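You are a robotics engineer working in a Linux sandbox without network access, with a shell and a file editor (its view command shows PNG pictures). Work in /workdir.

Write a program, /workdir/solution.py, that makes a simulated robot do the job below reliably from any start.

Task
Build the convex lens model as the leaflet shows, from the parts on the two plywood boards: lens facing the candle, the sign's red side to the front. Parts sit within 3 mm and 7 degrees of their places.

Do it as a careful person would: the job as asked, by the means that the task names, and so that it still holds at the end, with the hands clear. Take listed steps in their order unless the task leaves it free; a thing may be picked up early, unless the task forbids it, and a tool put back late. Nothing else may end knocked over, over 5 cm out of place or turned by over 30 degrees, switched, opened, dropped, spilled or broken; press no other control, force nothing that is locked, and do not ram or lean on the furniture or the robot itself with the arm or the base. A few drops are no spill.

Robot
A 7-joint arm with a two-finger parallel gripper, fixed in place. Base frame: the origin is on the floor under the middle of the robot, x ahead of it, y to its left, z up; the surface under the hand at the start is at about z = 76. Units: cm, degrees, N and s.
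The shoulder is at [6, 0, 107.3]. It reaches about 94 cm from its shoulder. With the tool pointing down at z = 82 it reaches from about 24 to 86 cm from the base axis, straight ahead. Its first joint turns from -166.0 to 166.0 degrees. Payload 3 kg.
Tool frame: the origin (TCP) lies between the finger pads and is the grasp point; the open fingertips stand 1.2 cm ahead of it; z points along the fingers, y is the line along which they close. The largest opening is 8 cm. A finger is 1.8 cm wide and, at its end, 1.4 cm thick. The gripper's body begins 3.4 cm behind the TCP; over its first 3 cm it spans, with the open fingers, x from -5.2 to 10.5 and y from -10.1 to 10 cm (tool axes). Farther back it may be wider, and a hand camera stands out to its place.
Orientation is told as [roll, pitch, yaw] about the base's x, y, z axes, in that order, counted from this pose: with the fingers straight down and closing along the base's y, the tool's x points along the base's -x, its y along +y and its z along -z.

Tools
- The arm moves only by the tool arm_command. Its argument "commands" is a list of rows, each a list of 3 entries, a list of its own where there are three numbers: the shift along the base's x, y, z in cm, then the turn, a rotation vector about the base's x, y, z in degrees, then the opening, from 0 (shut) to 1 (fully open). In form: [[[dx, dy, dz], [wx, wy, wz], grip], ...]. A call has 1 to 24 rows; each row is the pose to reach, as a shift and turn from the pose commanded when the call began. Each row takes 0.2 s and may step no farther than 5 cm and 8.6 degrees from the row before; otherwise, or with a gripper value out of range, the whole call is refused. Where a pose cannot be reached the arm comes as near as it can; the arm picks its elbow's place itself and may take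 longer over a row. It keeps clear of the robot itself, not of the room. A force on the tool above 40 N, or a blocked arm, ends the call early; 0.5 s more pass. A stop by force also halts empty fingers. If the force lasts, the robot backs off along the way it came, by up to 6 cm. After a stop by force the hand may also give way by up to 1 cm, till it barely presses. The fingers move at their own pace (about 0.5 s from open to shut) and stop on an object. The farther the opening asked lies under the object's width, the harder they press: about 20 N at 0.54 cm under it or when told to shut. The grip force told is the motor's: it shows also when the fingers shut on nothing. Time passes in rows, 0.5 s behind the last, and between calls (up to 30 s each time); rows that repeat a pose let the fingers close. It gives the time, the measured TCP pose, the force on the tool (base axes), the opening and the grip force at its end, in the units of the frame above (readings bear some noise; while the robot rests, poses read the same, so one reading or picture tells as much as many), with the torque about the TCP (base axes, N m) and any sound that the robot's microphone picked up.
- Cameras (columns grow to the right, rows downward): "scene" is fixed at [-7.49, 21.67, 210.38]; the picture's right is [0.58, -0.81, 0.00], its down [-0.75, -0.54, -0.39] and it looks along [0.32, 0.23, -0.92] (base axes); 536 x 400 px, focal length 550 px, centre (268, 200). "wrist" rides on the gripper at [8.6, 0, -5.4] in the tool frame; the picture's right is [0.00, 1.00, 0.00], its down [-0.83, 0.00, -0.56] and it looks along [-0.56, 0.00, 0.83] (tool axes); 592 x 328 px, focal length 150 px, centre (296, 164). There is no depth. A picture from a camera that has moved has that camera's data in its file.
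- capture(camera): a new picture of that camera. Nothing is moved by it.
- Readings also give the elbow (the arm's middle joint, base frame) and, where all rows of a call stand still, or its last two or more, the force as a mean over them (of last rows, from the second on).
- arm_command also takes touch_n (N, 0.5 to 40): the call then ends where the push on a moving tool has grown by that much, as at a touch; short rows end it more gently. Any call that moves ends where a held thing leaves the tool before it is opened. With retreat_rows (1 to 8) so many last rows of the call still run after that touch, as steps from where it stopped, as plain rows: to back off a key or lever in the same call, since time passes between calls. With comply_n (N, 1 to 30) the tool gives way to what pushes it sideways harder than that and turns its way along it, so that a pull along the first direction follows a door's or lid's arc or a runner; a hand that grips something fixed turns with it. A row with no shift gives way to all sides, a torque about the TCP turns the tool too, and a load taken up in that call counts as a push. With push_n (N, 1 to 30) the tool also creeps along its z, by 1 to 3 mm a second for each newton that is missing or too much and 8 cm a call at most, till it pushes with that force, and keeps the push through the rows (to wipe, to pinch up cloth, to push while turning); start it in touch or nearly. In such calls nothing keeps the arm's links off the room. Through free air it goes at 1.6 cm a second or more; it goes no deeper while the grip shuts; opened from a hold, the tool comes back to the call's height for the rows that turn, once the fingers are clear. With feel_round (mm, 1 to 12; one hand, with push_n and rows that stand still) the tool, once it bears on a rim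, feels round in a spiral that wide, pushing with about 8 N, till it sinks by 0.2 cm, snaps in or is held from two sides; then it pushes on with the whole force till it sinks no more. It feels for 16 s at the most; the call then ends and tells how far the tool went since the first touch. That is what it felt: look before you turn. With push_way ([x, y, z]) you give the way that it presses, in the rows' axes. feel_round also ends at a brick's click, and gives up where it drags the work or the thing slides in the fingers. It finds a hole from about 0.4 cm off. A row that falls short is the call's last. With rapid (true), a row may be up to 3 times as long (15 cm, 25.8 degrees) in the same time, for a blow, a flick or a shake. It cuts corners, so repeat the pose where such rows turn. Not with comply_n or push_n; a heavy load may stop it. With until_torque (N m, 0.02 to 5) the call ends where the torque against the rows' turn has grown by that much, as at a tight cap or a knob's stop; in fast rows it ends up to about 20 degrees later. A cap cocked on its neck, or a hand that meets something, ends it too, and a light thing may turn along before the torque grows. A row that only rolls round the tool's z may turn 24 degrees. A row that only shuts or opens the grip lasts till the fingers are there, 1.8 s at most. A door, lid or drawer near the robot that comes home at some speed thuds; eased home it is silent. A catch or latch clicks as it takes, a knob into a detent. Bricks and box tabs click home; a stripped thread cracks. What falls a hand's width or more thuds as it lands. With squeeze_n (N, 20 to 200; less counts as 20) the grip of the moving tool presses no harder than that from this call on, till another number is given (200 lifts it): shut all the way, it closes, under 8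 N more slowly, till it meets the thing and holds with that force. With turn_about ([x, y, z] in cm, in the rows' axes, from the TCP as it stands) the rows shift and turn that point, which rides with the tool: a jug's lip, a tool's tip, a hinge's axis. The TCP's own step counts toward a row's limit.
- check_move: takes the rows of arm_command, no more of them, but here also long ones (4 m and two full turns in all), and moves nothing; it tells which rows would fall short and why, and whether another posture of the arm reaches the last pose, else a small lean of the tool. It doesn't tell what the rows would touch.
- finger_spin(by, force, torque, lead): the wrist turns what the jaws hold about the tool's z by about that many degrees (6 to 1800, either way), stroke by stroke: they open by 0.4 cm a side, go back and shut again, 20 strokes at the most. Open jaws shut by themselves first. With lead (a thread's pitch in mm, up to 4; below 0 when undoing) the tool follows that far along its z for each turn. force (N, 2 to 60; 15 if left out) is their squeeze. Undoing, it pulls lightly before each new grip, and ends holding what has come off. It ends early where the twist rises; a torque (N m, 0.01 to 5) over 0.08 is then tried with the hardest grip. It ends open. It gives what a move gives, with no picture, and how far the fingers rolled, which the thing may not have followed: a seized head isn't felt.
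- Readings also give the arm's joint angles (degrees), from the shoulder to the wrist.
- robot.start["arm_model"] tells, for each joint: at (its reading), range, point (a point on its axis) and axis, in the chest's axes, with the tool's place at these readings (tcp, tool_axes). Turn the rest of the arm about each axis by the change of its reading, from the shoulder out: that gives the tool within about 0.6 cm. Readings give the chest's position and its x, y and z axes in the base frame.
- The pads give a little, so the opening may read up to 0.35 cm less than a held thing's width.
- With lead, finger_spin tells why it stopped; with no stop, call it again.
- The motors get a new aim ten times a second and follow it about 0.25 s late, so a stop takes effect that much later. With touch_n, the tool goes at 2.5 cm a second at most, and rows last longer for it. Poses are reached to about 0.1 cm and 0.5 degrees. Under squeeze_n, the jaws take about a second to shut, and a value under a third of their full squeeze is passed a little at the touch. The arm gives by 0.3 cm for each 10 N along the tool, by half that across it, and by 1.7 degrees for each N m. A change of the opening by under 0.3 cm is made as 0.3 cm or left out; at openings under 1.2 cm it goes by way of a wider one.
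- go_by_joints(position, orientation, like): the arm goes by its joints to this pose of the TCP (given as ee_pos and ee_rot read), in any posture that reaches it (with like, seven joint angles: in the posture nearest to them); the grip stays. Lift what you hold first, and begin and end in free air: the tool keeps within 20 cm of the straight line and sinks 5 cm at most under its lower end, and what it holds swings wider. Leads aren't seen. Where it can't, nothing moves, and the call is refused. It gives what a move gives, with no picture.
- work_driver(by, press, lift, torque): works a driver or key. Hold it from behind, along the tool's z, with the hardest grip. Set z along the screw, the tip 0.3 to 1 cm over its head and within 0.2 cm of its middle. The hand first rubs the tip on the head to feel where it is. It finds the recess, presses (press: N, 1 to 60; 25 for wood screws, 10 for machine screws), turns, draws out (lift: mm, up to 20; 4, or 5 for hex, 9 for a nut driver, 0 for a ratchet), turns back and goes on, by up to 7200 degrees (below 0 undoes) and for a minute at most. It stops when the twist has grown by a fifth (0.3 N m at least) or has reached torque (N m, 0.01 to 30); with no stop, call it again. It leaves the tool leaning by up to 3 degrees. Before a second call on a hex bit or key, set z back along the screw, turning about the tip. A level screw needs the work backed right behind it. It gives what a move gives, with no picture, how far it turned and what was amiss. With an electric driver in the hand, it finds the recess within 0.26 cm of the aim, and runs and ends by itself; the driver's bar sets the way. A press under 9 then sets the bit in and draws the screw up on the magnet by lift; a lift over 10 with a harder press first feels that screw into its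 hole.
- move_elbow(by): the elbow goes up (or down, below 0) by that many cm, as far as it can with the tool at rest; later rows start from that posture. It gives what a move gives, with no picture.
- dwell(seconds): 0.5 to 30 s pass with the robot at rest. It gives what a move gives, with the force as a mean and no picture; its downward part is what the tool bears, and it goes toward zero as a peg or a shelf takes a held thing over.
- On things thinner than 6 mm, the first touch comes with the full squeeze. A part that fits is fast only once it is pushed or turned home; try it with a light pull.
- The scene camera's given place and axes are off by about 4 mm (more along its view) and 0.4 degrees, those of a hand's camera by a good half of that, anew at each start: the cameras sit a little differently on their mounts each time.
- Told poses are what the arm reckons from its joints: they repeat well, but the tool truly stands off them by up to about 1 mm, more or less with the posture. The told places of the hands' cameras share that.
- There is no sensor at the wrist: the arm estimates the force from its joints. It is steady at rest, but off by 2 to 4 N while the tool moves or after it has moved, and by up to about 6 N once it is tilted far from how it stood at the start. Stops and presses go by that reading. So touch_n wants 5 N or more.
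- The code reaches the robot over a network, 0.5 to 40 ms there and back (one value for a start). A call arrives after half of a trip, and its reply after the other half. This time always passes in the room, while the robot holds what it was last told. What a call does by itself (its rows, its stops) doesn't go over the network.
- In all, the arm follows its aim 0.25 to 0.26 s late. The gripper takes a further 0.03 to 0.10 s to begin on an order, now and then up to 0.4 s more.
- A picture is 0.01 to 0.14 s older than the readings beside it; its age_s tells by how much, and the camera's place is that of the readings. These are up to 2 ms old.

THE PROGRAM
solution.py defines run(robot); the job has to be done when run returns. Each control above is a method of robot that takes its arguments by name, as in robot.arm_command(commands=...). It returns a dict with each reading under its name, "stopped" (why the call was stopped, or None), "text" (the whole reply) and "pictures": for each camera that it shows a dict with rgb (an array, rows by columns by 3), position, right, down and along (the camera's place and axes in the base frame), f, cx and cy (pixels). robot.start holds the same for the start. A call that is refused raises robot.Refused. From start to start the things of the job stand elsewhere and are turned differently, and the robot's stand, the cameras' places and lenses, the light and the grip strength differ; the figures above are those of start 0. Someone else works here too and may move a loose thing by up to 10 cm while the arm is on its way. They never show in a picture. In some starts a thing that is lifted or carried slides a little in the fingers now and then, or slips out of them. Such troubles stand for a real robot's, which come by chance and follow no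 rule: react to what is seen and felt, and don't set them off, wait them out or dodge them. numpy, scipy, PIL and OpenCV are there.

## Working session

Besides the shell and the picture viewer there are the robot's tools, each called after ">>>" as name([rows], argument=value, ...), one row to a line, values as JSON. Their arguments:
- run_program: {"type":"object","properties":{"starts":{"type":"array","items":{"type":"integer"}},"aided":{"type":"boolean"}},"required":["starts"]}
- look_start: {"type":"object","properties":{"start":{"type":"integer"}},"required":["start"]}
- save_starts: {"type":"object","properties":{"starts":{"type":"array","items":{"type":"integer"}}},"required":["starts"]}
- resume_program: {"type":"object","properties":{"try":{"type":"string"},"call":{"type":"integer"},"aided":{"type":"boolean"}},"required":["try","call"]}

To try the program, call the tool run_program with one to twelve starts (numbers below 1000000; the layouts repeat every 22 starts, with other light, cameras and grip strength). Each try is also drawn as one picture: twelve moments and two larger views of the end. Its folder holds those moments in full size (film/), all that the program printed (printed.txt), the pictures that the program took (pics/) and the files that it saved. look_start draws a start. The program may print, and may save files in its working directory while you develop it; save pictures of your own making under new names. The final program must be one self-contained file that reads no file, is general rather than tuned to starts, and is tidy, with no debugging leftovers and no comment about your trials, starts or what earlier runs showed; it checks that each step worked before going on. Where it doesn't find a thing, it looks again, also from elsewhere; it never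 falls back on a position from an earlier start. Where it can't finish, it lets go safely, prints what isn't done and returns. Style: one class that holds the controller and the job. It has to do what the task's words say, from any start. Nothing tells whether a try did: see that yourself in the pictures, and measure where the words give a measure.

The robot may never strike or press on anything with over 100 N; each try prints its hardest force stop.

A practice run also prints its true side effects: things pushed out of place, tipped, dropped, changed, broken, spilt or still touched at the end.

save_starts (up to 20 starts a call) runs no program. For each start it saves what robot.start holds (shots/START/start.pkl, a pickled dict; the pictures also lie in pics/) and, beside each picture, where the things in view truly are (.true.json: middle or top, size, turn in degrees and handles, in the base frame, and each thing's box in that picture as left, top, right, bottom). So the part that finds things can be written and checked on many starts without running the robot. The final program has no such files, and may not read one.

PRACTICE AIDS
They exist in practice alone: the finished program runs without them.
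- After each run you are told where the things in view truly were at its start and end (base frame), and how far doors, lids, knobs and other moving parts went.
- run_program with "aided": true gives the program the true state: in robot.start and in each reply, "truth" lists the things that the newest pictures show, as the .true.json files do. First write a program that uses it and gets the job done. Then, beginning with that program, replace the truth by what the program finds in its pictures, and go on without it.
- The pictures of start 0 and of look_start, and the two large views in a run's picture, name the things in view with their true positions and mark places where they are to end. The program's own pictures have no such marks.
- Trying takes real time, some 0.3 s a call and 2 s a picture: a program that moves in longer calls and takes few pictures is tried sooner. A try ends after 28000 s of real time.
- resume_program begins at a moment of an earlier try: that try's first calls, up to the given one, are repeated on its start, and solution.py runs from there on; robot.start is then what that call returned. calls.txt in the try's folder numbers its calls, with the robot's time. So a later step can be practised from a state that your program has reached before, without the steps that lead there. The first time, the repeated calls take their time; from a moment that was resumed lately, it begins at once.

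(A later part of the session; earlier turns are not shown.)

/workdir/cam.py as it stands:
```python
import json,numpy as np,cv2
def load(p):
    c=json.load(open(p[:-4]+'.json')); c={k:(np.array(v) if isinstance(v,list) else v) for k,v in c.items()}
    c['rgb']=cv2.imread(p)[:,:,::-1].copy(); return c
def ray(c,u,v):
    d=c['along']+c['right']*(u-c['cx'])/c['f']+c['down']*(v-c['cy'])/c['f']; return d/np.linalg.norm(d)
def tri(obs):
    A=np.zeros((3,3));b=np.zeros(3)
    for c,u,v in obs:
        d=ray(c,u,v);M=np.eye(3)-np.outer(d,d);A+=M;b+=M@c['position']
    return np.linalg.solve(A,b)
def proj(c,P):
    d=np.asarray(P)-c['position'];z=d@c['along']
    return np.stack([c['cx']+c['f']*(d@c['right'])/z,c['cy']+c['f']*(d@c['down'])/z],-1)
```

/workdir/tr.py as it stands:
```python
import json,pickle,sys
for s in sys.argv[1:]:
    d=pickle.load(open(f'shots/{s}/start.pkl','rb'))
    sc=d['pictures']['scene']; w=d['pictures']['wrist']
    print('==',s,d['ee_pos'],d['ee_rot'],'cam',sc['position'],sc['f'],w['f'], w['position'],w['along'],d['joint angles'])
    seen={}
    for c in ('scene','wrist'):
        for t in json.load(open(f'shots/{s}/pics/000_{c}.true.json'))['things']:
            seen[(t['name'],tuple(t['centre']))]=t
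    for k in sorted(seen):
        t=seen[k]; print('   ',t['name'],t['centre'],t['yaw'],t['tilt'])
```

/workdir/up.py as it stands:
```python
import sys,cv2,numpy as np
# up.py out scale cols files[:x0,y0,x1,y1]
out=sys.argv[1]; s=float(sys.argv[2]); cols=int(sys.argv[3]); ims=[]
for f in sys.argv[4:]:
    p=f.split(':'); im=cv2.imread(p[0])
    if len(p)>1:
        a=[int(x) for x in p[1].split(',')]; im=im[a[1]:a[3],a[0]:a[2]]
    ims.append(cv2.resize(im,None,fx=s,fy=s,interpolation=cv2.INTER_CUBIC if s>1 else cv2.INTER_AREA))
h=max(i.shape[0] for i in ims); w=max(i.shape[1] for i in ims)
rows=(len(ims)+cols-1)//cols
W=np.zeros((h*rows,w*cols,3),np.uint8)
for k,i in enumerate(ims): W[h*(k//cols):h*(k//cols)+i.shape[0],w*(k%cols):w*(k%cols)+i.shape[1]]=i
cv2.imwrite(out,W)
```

View /workdir/v/a.png

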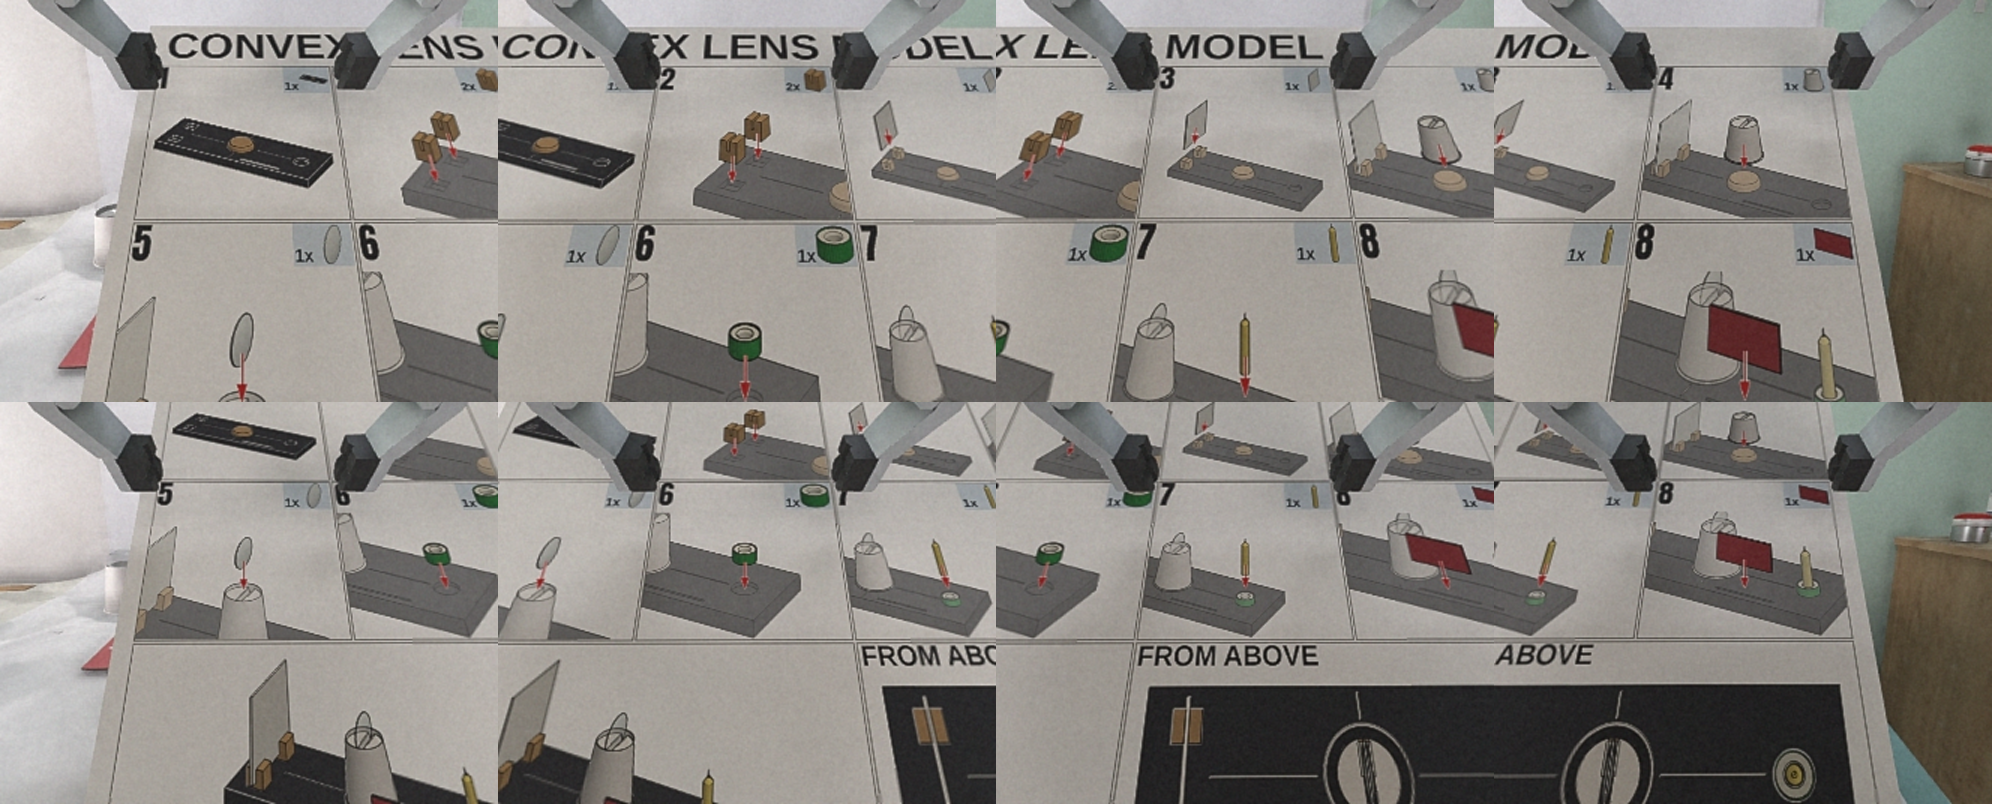

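View /workdir/v/b.png

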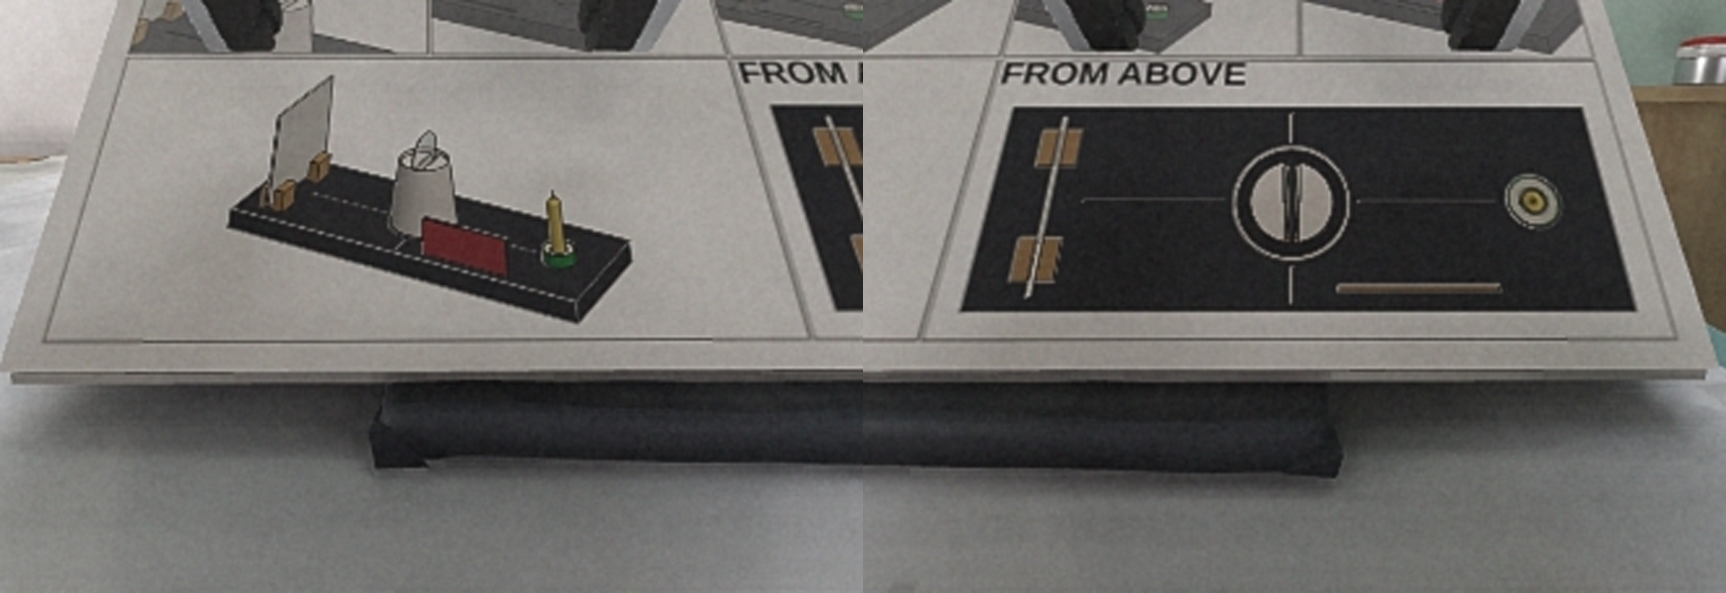

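```bash
cd /workdir
cat > solution.py <<'E'
import numpy as np, pickle, os, sys
from scipy.spatial.transform import Rotation as Rot
R0=np.diag([-1.,1,-1])
def toolR(rpy): return Rot.from_euler('xyz',rpy,degrees=True).as_matrix()@R0
def Rz(a): return Rot.from_euler('z',a,degrees=True).as_matrix()
def Ry(a): return Rot.from_euler('y',a,degrees=True).as_matrix()
def Rx(a): return Rot.from_euler('x',a,degrees=True).as_matrix()
def run(robot):
    print(os.getcwd(), os.path.exists('/workdir/cam.py'), os.listdir('.'))
    st=robot.start
    pos=np.array(st['ee_pos']); R=toolR(st['ee_rot'])
    log=[]
    def move(p,Rn,g=1.0):
        nonlocal pos,R
        d=np.array(p)-pos; w=Rot.from_matrix(Rn@R.T).as_rotvec(degrees=True)
        n=int(max(np.linalg.norm(d)/4,np.linalg.norm(w)/8,1))+1
        k=0
        while k<n:
            m=min(22,n-k)
            rows=[[(d*(i+1)/n).tolist(),(w*(i+1)/n).tolist(),g] for i in range(m)]
            rows+=[rows[-1]]*2
            r=robot.arm_command(commands=rows); k+=m
        pos=np.array(p,float);R=Rn
        e=np.linalg.norm(pos-r['ee_pos'])
        if e>.3 or r['stopped']: print(np.round(p,1),r['ee_pos'],r['stopped'])
        return r
    def snap(c='wrist'):
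        r=robot.capture(camera=c); log.append({k:v for k,v in r.items()})
    def view(t,yaw,dist,pitch):
        Rn=Rz(yaw)@Ry(pitch)@R0
        d=Rn@np.array([-0.25,0,0.97])
        c=np.array(t)-dist*d
        p=c-Rn@np.array([8.6,0,-5.4])
        move(p,Rn); snap()
    move([20,45,105],Rz(45)@R0)
    b=np.array([35.9,62.4,78.]); ax=Rz(-42)
    for x in (-14,0,7,14):
        view(b+ax@[x,0,0],48,10.5,10)
    view(b,48,18,10)
    move(pos+[0,0,8],R)
    view([58.2,44,83],40,11,0)
    view([58.2,44,83],-40,11,0)
    view([58.2,44,85],-40,9,15)
    move(pos+[0,0,6],R)
    view([51.2,32.7,79],30,11,10)
    view([51.2,36,79],-40,12,-10)
    view([51.2,36,79],110,12,-10)
    move(pos+[0,0,6],R)
    move([8,62,96],Rz(45)@R0)
    view([8.8,72.5,79],45,12,-15)
    view([8.8,72.5,79],80,10,-10)
    move(pos+[0,0,8],R)
    view([12,80,81],135,18,-10)
    view([12,80,81],170,18,0)
    move([22,36,115],Rz(70)@R0)
    move([26,36,150],Rz(70)@R0)
    move([26,40,155],Rz(55)@Ry(-90)@R0); snap('scene'); snap()
    move(pos,Rz(55)@Ry(-90)@Rz(90)@R0); snap('scene')
    move(pos,Rz(55)@Ry(-90)@Rz(179)@R0); snap('scene')
    move(pos,Rz(55)@Ry(-90)@Rz(90)@R0,0.3); snap()
    move(pos,Rz(55)@Ry(-90)@Rz(0)@R0,0.0); snap('scene'); snap()
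    move(pos,Rz(55)@Ry(-90)@Rz(-90)@R0,0.0); snap('scene')
    pickle.dump(log,open('log.pkl','wb'))
E
```

```text
(no output)
```

>>> run_program(starts=[2])

```text
start 2: the program ran to its end; ended at 75 s after 52 calls; force stops 0; side effects: none; picture: runs/006_start2/film.png
truly, at the start (base frame, cm): lens model base middle [35.9, 62.4, 77.8], turned -42.0 degrees; slotted block middle [-3.4, 82.9, 77.2], turned -105.0 degrees; slotted block middle [8.8, 72.5, 79.2], turned -45.0 degrees; white screen board middle [14.4, 83.0, 82.1], turned -45.0 degrees; red title sign middle [10.6, 79.2, 78.9], turned -45.0 degrees; slit paper cup middle [58.2, 44.0, 81.4], turned 40.0 degrees; round glass lens middle [51.5, 39.0, 78.9], turned -140.0 degrees; green bottle cap middle [51.2, 32.7, 78.5], turned 170.0 degrees; yellow candle middle [56.9, 31.7, 80.0], turned 130.0 degrees
truly, at the end (base frame, cm): lens model base middle [35.9, 62.4, 77.8], turned -42.0 degrees; slotted block middle [-3.4, 82.9, 77.2], turned -105.0 degrees; slotted block middle [8.8, 72.5, 79.2], turned -45.0 degrees; white screen board middle [14.4, 83.0, 82.1], turned -45.0 degrees; red title sign middle [10.6, 79.2, 78.9], turned -45.0 degrees; slit paper cup middle [58.2, 44.0, 81.4], turned 40.0 degrees; round glass lens middle [51.5, 39.0, 78.9], turned -140.0 degrees; green bottle cap middle [51.2, 32.7, 78.5], turned 170.0 degrees; yellow candle middle [56.9, 31.7, 80.0], turned 130.0 degrees
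truly, parts that move: lighter trigger slides from 0 (shut) to 8 (open) mm: -0 at the start, -0 to -0 on the way, -0 at the end
/workdir/runs/006_start2 True ['.link', 'solution.py', 'printed.txt', 'pics']
[30.  76.8 81.7] [29.1, 74.12, 83.56] None
[40.4 67.4 81.7] [39.55, 64.69, 83.57] None
[45.6 62.7 81.7] [44.72, 60.02, 83.64] None
[50.8 58.  81.7] [49.95, 55.32, 83.57] None
[40.  67.  89.2] [39.14, 64.32, 91.07] None
[40.  67.  97.2] [39.1, 64.3, 99.07] None
[62.7 47.8 88.3] [61.83, 45.09, 90.18] None
[62.7 40.2 88.3] [61.82, 37.56, 90.25] None
[63.6 39.5 86.6] [62.73, 36.79, 88.47] None
[63.6 39.5 92.6] [62.74, 36.83, 94.52] None
[57.  36.  83.2] [56.13, 33.38, 85.11] None
[54.6 33.2 86.1] [53.77, 30.44, 87.99] None
[49.7 40.2 86.1] [48.83, 37.47, 88.03] None
[49.7 40.2 92.1] [48.82, 37.49, 94.05] None
[ 8 62 96] [7.13, 59.3, 97.85] None
[11.5 75.2 86.5] [10.6, 72.5, 88.36] None
[ 9.7 77.7 84.3] [8.92, 74.96, 86.22] None
[ 9.7 77.7 92.3] [8.87, 75.02, 94.21] None
[10.6 81.4 93.6] [9.78, 78.64, 95.46] None
[ 8.  80.7 93.1] [7.11, 78.06, 94.97] None
[ 22  36 115] [21.15, 33.28, 116.94] None
[ 26  36 150] [25.18, 33.28, 151.92] None
[ 26  40 155] [25.12, 37.32, 156.91] None
[ 26.  40. 155.] [25.16, 37.33, 156.92] None
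[ 26.  40. 155.] [25.15, 37.26, 156.94] None
[ 26.  40. 155.] [25.17, 37.3, 156.91] None
[ 26.  40. 155.] [25.22, 37.32, 156.93] None
[ 26.  40. 155.] [25.17, 37.29, 156.96] None
```

```bash
cd /workdir; P=runs/006_start2/pics; ls $P/*.png | xargs -n1 basename | tr '\n' ' '; F=($(ls $P/*wrist.png)); python3 up.py v/a.png 1 3 ${F[@]:1:15}; S=($(ls $P/*scene.png)); python3 up.py v/b.png 1.2 3 ${S[@]:1:6}
```

```text
000_scene.png 000_wrist.png 004_wrist.png 006_wrist.png 008_wrist.png 010_wrist.png 013_wrist.png 016_wrist.png 019_wrist.png 021_wrist.png 025_wrist.png 027_wrist.png 030_wrist.png 035_wrist.png 037_wrist.png 041_wrist.png 043_wrist.png 049_scene.png 050_wrist.png 052_scene.png 054_scene.png 056_wrist.png 059_scene.png 060_wrist.png 062_scene.png 
```

View /workdir/v/a.png

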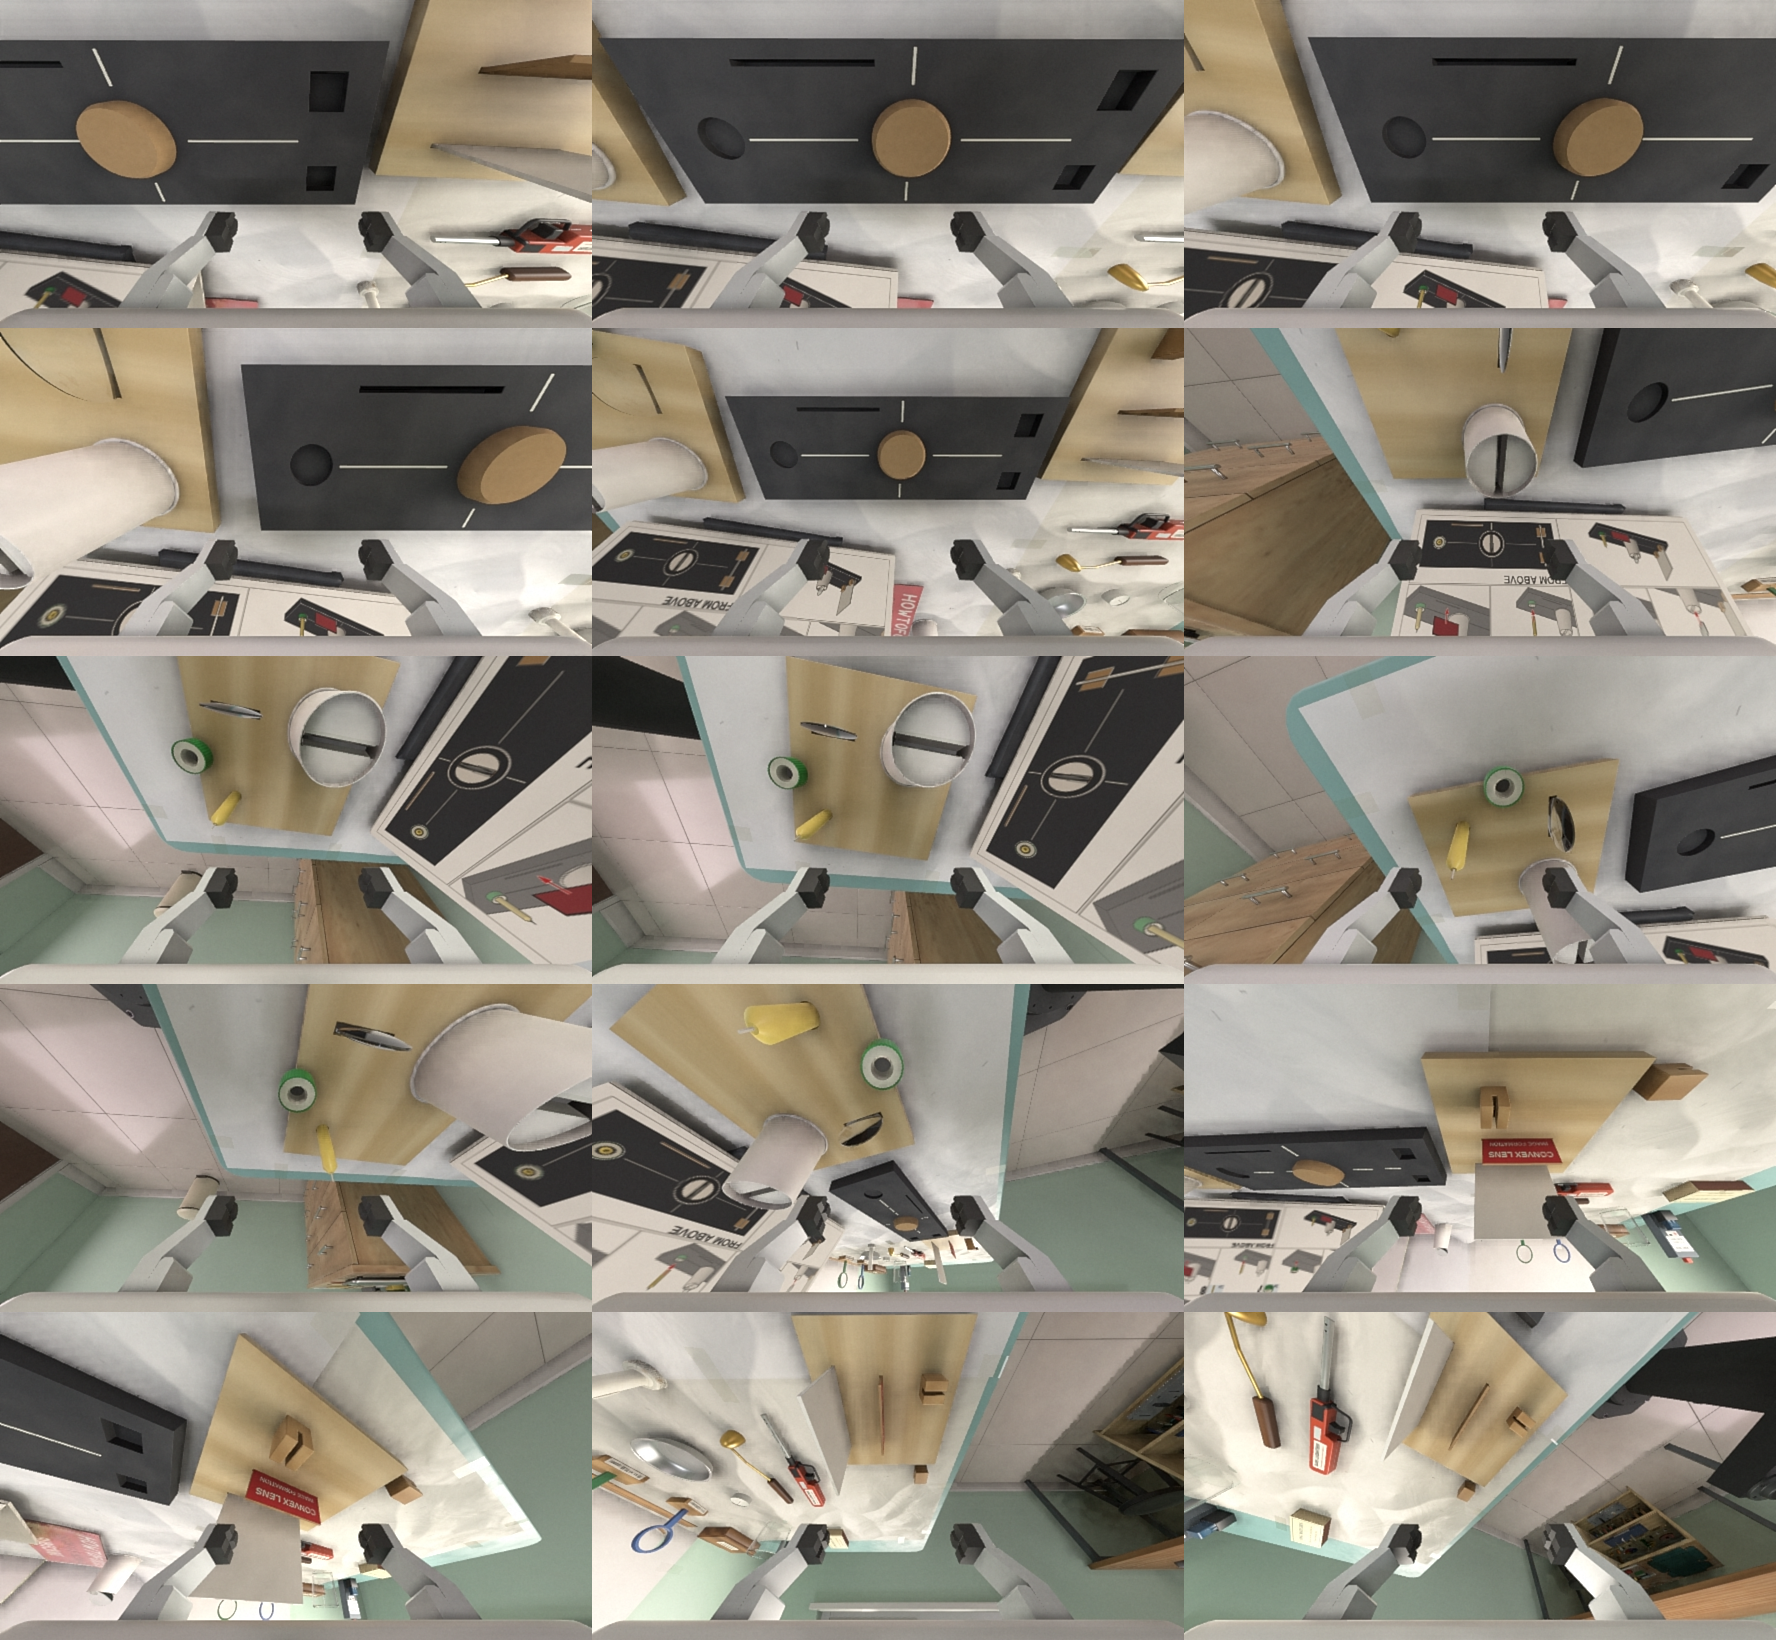

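View /workdir/v/b.png

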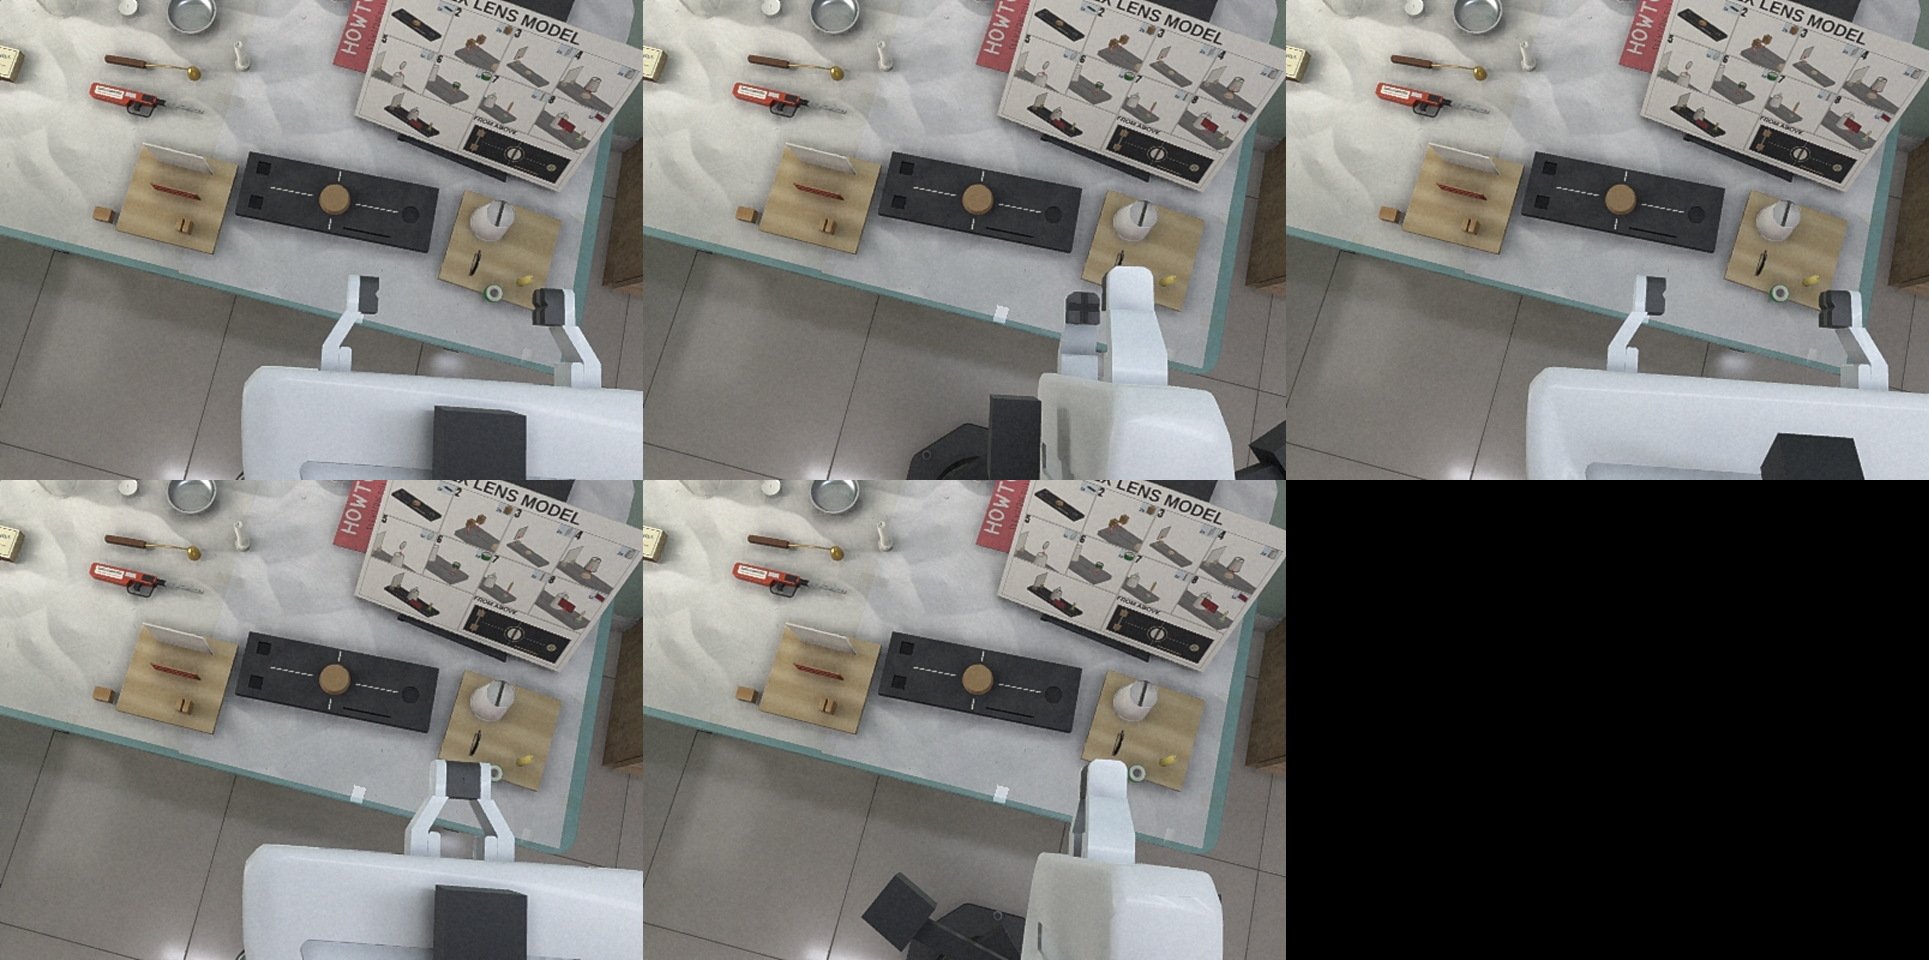

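```bash
cd /workdir; cat >> cam.py <<'E'
def Rz(a):
    a=np.radians(a);return np.array([[np.cos(a),-np.sin(a),0],[np.sin(a),np.cos(a),0],[0,0,1]])
def rect(c,org,ex,ey,xr,yr,s):
    xs=np.arange(xr[0]*s,xr[1]*s)/s; ys=np.arange(yr[1]*s,yr[0]*s,-1)/s
    X,Y=np.meshgrid(xs,ys);P=np.array(org)+X[...,None]*ex+Y[...,None]*ey
    uv=(proj(c,P)-.5).astype(np.float32)
    im=cv2.remap(c['rgb'],uv[...,0],uv[...,1],cv2.INTER_CUBIC)[:,:,::-1].copy()
    return im
def grid(im,xr,yr,s,step=1):
    for x in range(int(np.ceil(xr[0])),int(xr[1])+1,step):
        u=int((x-xr[0])*s);cv2.line(im,(u,0),(u,8),(0,0,255),1);cv2.putText(im,str(x),(u-6,20),0,.35,(0,0,255))
    for y in range(int(np.ceil(yr[0])),int(yr[1])+1,step):
        v=int((yr[1]-y)*s);cv2.line(im,(0,v),(8,v),(0,0,255),1);cv2.putText(im,str(y),(10,v+4),0,.35,(0,0,255))
    return im
E
python3 - <<'E'
from cam import *
P='runs/006_start2/pics/'
R=Rz(-42);ims=[]
for n in ('004','010'):
    c=load(P+n+'_wrist.png'); print(c['position'])
    im=rect(c,[35.9,62.4,78.0],R[:,0],R[:,1],(-20,20),(-7.5,7.5),40)
    im=(255*(im/255.)**.55).astype(np.uint8)
    ims.append(grid(im,(-20,20),(-7.5,7.5),40))
cv2.imwrite('v/a.png',np.vstack(ims))
E
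```

```text
[24.03 68.5  90.35]
[44.9  49.69 90.41]
```

View /workdir/v/a.png

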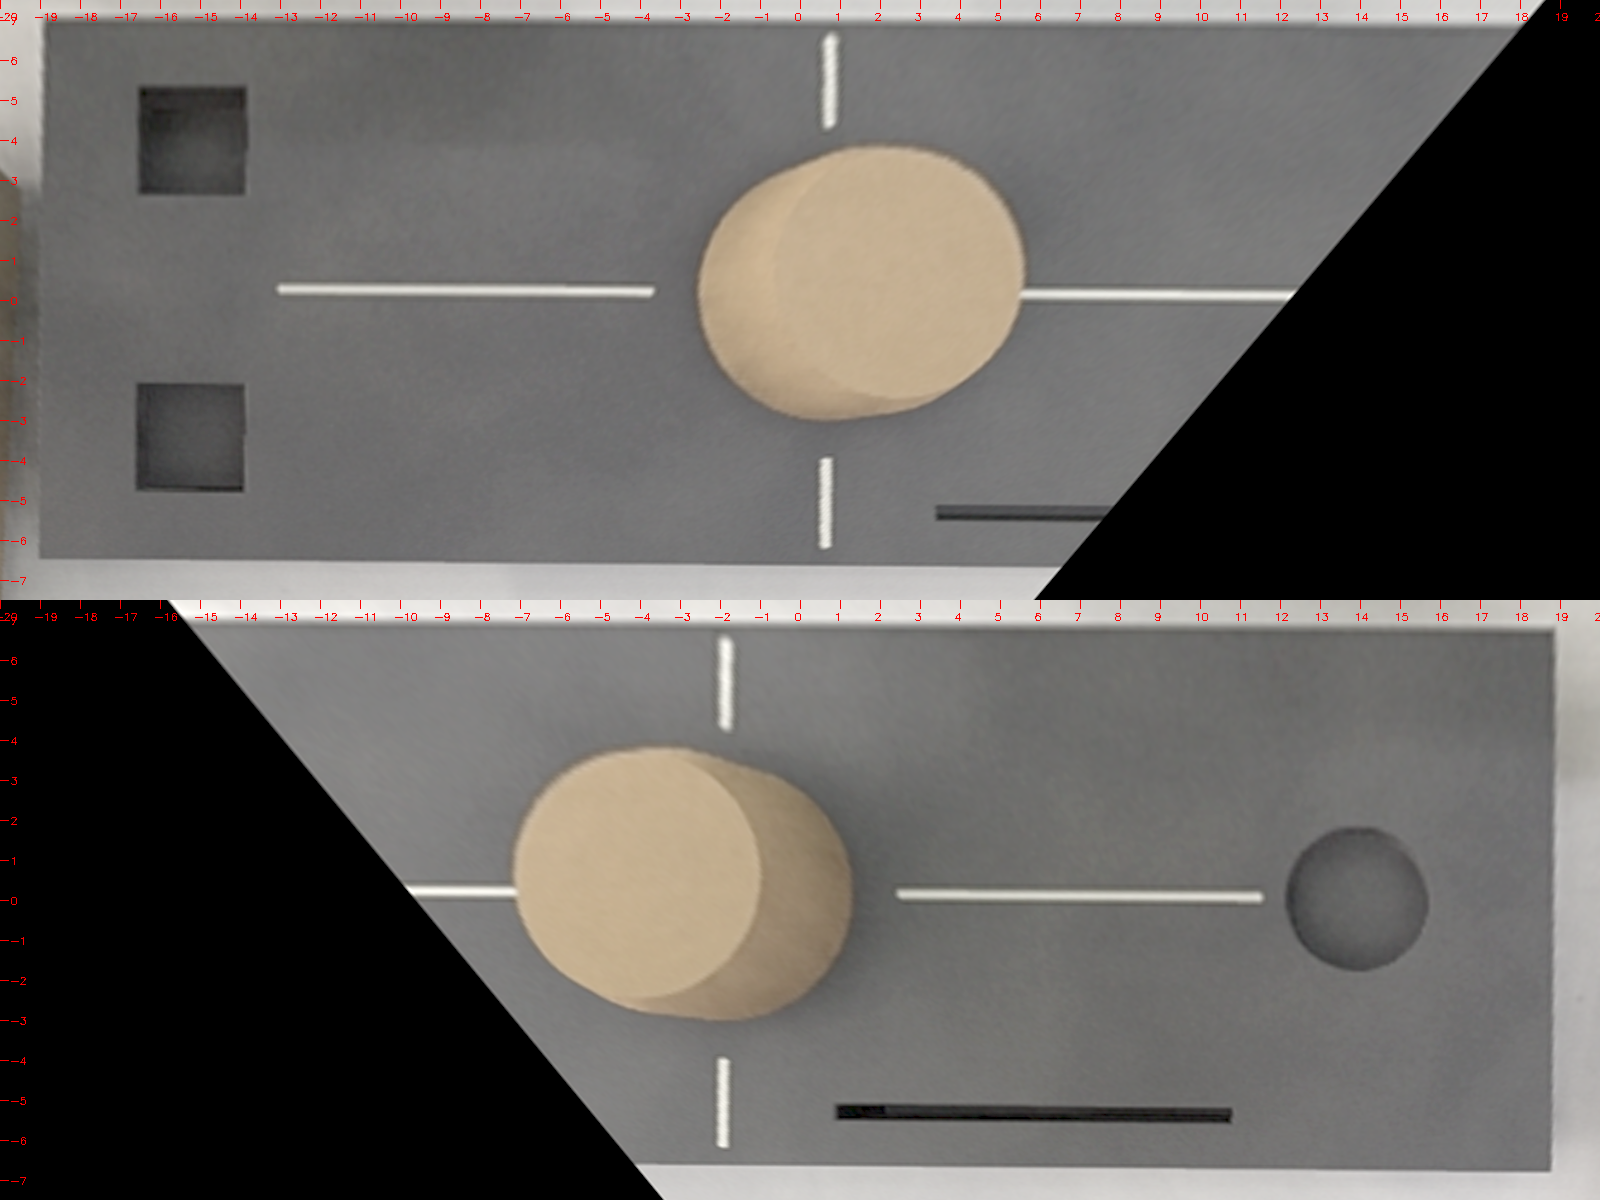

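```bash
cd /workdir; cat > geo.py <<'E'
from cam import *
from scipy.spatial.transform import Rotation as Rot
from scipy.optimize import least_squares
from scipy.ndimage import map_coordinates
def seg(a,b,step=.25,pol=0,trim=.15):
    a=np.array(a,float);b=np.array(b,float);L=np.linalg.norm(b-a);t=(b-a)/L
    n=step if isinstance(step,int) else max(2,int(L/step))
    s=np.linspace(trim,L-trim,n) if L>2.5*trim else np.full(n,L/2)
    return np.c_[a+s[:,None]*t,np.tile(t,(n,1)),np.full(n,pol)]
def circ(c,r,n=40,pol=0):
    a=np.linspace(0,2*np.pi,n,endpoint=False)
    return np.c_[np.array(c)+r*np.c_[np.cos(a),np.sin(a),0*a],-np.sin(a),np.cos(a),0*a,np.full(n,pol)]
def rectg(x0,x1,y0,y1,z,nx,ny,pol):
    return np.vstack([seg((x0,y0,z),(x1,y0,z),nx,pol),seg((x1,y0,z),(x1,y1,z),ny,pol),seg((x1,y1,z),(x0,y1,z),nx,pol),seg((x0,y1,z),(x0,y0,z),ny,pol)])
def corr(c,x):
    R=np.c_[c['right'],c['down'],c['along']]
    R2=R@Rot.from_rotvec(np.radians(x[3:6])).as_matrix()
    d=dict(c);d['position']=c['position']+R@x[:3];d['right'],d['down'],d['along']=R2.T
    if len(x)>6:d['f']=c['f']*(1+x[6]/100)
    return d
def match(c,P,T,pol,reach,thr=4):
    uv=proj(c,P);t=proj(c,P+.02*T)-uv;t/=np.linalg.norm(t,axis=1)[:,None]+1e-9
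    n=np.c_[t[:,1],-t[:,0]]
    s=np.arange(-reach-1,reach+1.01,.25)
    g=c['rgb'].astype(np.float32)
    pr=0
    for k in(-1,0,1):
        q=(uv[:,None]+s[None,:,None]*n[:,None]+k*.8*t[:,None]-.5).astype(np.float32)
        pr=pr+cv2.remap(g,q[...,0],q[...,1],cv2.INTER_CUBIC)/3
    d=pr[:,6:]-pr[:,:-6];s=s[3:-3]
    m=np.where(pol[:,None]==0,np.linalg.norm(d,axis=2)/1.7,d.mean(2)*pol[:,None])
    w=m*np.exp(-.5*(s/reach/.8)**2)
    pk=(m[:,1:-1]>=m[:,2:])&(m[:,1:-1]>m[:,:-2])
    i=np.argmax(w[:,1:-1]*pk,1)+1;k=np.arange(len(i))
    a,b,e=m[k,i-1],m[k,i],m[k,i+1]
    o=s[i]+.25*np.clip(.5*(a-e)/(a-2*b+e-1e-9),-.5,.5)
    ok=pk[k,i-1]&(b>thr)&(uv[:,0]>5)&(uv[:,0]<2*c['cx']-5)&(uv[:,1]>5)&(uv[:,1]<2*c['cy']-5)&((P-c['position'])@c['along']>1)
    if c['f']<200: ok&=~((uv[:,1]>203)&(np.abs(np.abs(uv[:,0]-296)-80-(uv[:,1]-210)*.6)<50))&(uv[:,1]<280)
    return uv+o[:,None]*n,n,ok,b
def solve(pics,model,p0,free,reaches=(5,3,2,1.5,1.5),thr=4,show=True):
    p=dict(p0)
    def camx(p): return np.array([p[k] for k in 'cx cy cz ca cb cc cf'.split()])
    for reach in reaches:
        M=[]
        for c in pics:
            cc=corr(c,camx(p));E,vis=model(p,cc['position']);uv,n,ok,b=match(cc,E[:,:3],E[:,3:6],E[:,6],reach,thr);M.append((uv,n,ok&vis))
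        def res(x):
            q=dict(p);q.update(zip(free,x));r=[]
            for c,(uv,n,ok) in zip(pics,M):
                cc=corr(c,camx(q));E,_=model(q,cc['position'])
                r.append(((proj(cc,E[ok,:3])-uv[ok])*n[ok]).sum(1))
            r.append(.05*(x-[p0[k] for k in free]))
            return np.concatenate(r)
        s=least_squares(res,[p[k] for k in free],loss='cauchy',f_scale=reach/5,max_nfev=15)
        p.update(zip(free,s.x))
    if show:
        print('n',len(s.fun),'med',np.median(np.abs(s.fun)).round(3),{k:round(float(p[k]),3) for k in free})
    return p
def overlay(pics,model,p,s=3,pad=12):
    out=[]
    for c in pics:
        cc=corr(c,np.array([p[k] for k in 'cx cy cz ca cb cc cf'.split()]));E,vis=model(p,cc['position'])
        uv=proj(cc,E[vis,:3]);im=cv2.resize(c['rgb'][:,:,::-1],None,fx=s,fy=s,interpolation=cv2.INTER_CUBIC)
        for u,v in uv:
            if 0<=u*s<im.shape[1] and 0<=v*s<im.shape[0]: im[int(v*s),int(u*s)]=(255,0,255)
        a=np.clip(uv.min(0)-pad,0,None).astype(int)*s;b=(uv.max(0)+pad).astype(int)*s
        out.append(im[a[1]:b[1],a[0]:b[0]])
    return out
def tile(ims,cols,path):
    rows=[ims[i:i+cols] for i in range(0,len(ims),cols)]
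    W=np.zeros((sum(max(i.shape[0] for i in r) for r in rows),max(sum(i.shape[1] for i in r) for r in rows),3),np.uint8);y=0
    for r in rows:
        x=0
        for i in r: W[y:y+i.shape[0],x:x+i.shape[1]]=i;x+=i.shape[1]
        y+=max(i.shape[0] for i in r)
    cv2.imwrite(path,W)
def place(E,p):
    R=Rz(p['yaw'])@Rot.from_rotvec(np.radians([p.get('rx',0),p.get('ry',0),0])).as_matrix()
    return np.c_[E[:,:3]@R.T+[p['x'],p['y'],p['z']],E[:,3:6]@R.T,E[:,6]]
def local(cam,p):
    R=Rz(p['yaw'])@Rot.from_rotvec(np.radians([p.get('rx',0),p.get('ry',0),0])).as_matrix()
    return (cam-[p['x'],p['y'],p['z']])@R
def base(p,cam):
    lc=local(cam,p)
    o=rectg(-p['L'],p['L'],-p['W'],p['W'],0,40,16,0)
    ov=np.r_[np.full(40,lc[1]>-p['W']+.3),np.full(16,lc[0]<p['L']-.3),np.full(40,lc[1]<p['W']-.3),np.full(16,lc[0]>-p['L']+.3)]
    w=p['lw'];z=p['lz']
    E=[rectg(p['a0'],p['a1'],p['ay']-w,p['ay']+w,z,16,2,1),rectg(p['b0'],p['b1'],p['ay']-w,p['ay']+w,z,16,2,1),
       rectg(p['bx']-w,p['bx']+w,p['c0'],p['c1'],z,2,6,1),rectg(p['bx']-w,p['bx']+w,p['d0'],p['d1'],z,2,6,1),
       rectg(p['px']-p['pw'],p['px']+p['pw'],p['py']-p['pw'],p['py']+p['pw'],0,6,6,-1),rectg(p['px']-p['pw'],p['px']+p['pw'],p['qy']-p['pw'],p['qy']+p['pw'],0,6,6,-1),
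       rectg(p['s0'],p['s1'],p['sy']-p['sw'],p['sy']+p['sw'],0,16,2,-1),circ((p['rx_'],p['ry_'],0),p['rr'],30,-1)]
    E=np.vstack(E)
    top=circ((p['bx'],p['ay'],p['bh']),p['br'],40,0);bot=circ((p['bx'],p['ay'],0),p['bR'],40,1)
    tv=((lc-top[:,:3])[:,:2]*(top[:,:2]-[p['bx'],0])).sum(1)<0
    bv=((lc-bot[:,:3])[:,:2]*(bot[:,:2]-[p['bx'],0])).sum(1)>0
    return place(np.vstack([o,E,top,bot]),p),np.r_[ov,np.ones(len(E),bool),tv,bv]
B=dict(x=35.9,y=62.4,z=78.5,yaw=-42.3,cx=0,cy=0,cz=.5,ca=0,cb=0,cc=0,cf=0,L=18.5,W=6.15,lw=.12,lz=0,a0=-13,a1=-4.4,b0=3.5,b1=11.8,ay=0,bx=-.5,c0=3.6,c1=5.8,d0=-5.9,d1=-3.9,px=-15,py=3.4,qy=-3.4,pw=1.25,s0=2,s1=11.1,sy=-5.1,sw=.2,rx_=14,ry_=0,rr=1.65,bh=1.3,br=2.6,bR=2.9)
E
cat > /tmp/g1.py <<'E'
import sys;sys.path.insert(0,'/workdir')
from geo import *
P='runs/006_start2/pics/'
pics=[load(P+n+'_wrist.png') for n in '004 006 008 010 013 016 025 035 037'.split()]
camk='cx cy cz ca cb cc'.split()
p=solve(pics,base,B,['x','y','z','yaw']+camk,(8,6,4))
g='W lw a0 a1 b0 b1 ay bx c0 c1 d0 d1 px py qy pw s0 s1 sy sw rx_ ry_ rr bh br bR L'.split()
p=solve(pics,base,p,['x','y','z','yaw']+camk+g)
p2=solve(pics,base,p,['x','y','z','yaw','cf','lz']+camk+g,(1.5,1.5))
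tile(overlay(pics[1:2]+pics[-1:],base,p),1,'v/a.png')
E
python3 /tmp/g1.py
```

```text
n 2085 med 0.41 {'x': 36.026, 'y': 62.198, 'z': 78.466, 'yaw': -42.406, 'cx': -0.232, 'cy': -0.152, 'cz': 0.546, 'ca': 0.183, 'cb': 0.094, 'cc': 0.073}
n 2093 med 0.147 {'x': 36.008, 'y': 62.158, 'z': 78.453, 'yaw': -42.462, 'cx': -0.224, 'cy': -0.197, 'cz': 0.54, 'ca': 0.1, 'cb': 0.086, 'cc': 0.058, 'W': 6.223, 'lw': 0.095, 'a0': -13.05, 'a1': -4.497, 'b0': 3.461, 'b1': 11.819, 'ay': 0.014, 'bx': -0.52, 'c0': 3.798, 'c1': 5.887, 'd0': -5.817, 'd1': -3.766, 'px': -14.975, 'py': 3.388, 'qy': -3.405, 'pw': 1.243, 's0': 2.021, 's1': 11.14, 'sy': -4.989, 'sw': 0.19, 'rx_': 13.968, 'ry_': -0.01, 'rr': 1.658, 'bh': 1.179, 'br': 2.697, 'bR': 2.914, 'L': 18.463}
n 2096 med 0.149 {'x': 36.024, 'y': 62.171, 'z': 78.457, 'yaw': -42.465, 'cf': 0.083, 'lz': 0.034, 'cx': -0.229, 'cy': -0.17, 'cz': 0.529, 'ca': 0.116, 'cb': 0.091, 'cc': 0.062, 'W': 6.227, 'lw': 0.096, 'a0': -13.025, 'a1': -4.485, 'b0': 3.465, 'b1': 11.811, 'ay': 0.006, 'bx': -0.513, 'c0': 3.78, 'c1': 5.859, 'd0': -5.814, 'd1': -3.767, 'px': -14.982, 'py': 3.393, 'qy': -3.405, 'pw': 1.245, 's0': 2.016, 's1': 11.144, 'sy': -4.992, 'sw': 0.19, 'rx_': 13.971, 'ry_': -0.008, 'rr': 1.659, 'bh': 1.187, 'br': 2.699, 'bR': 2.905, 'L': 18.473}
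```

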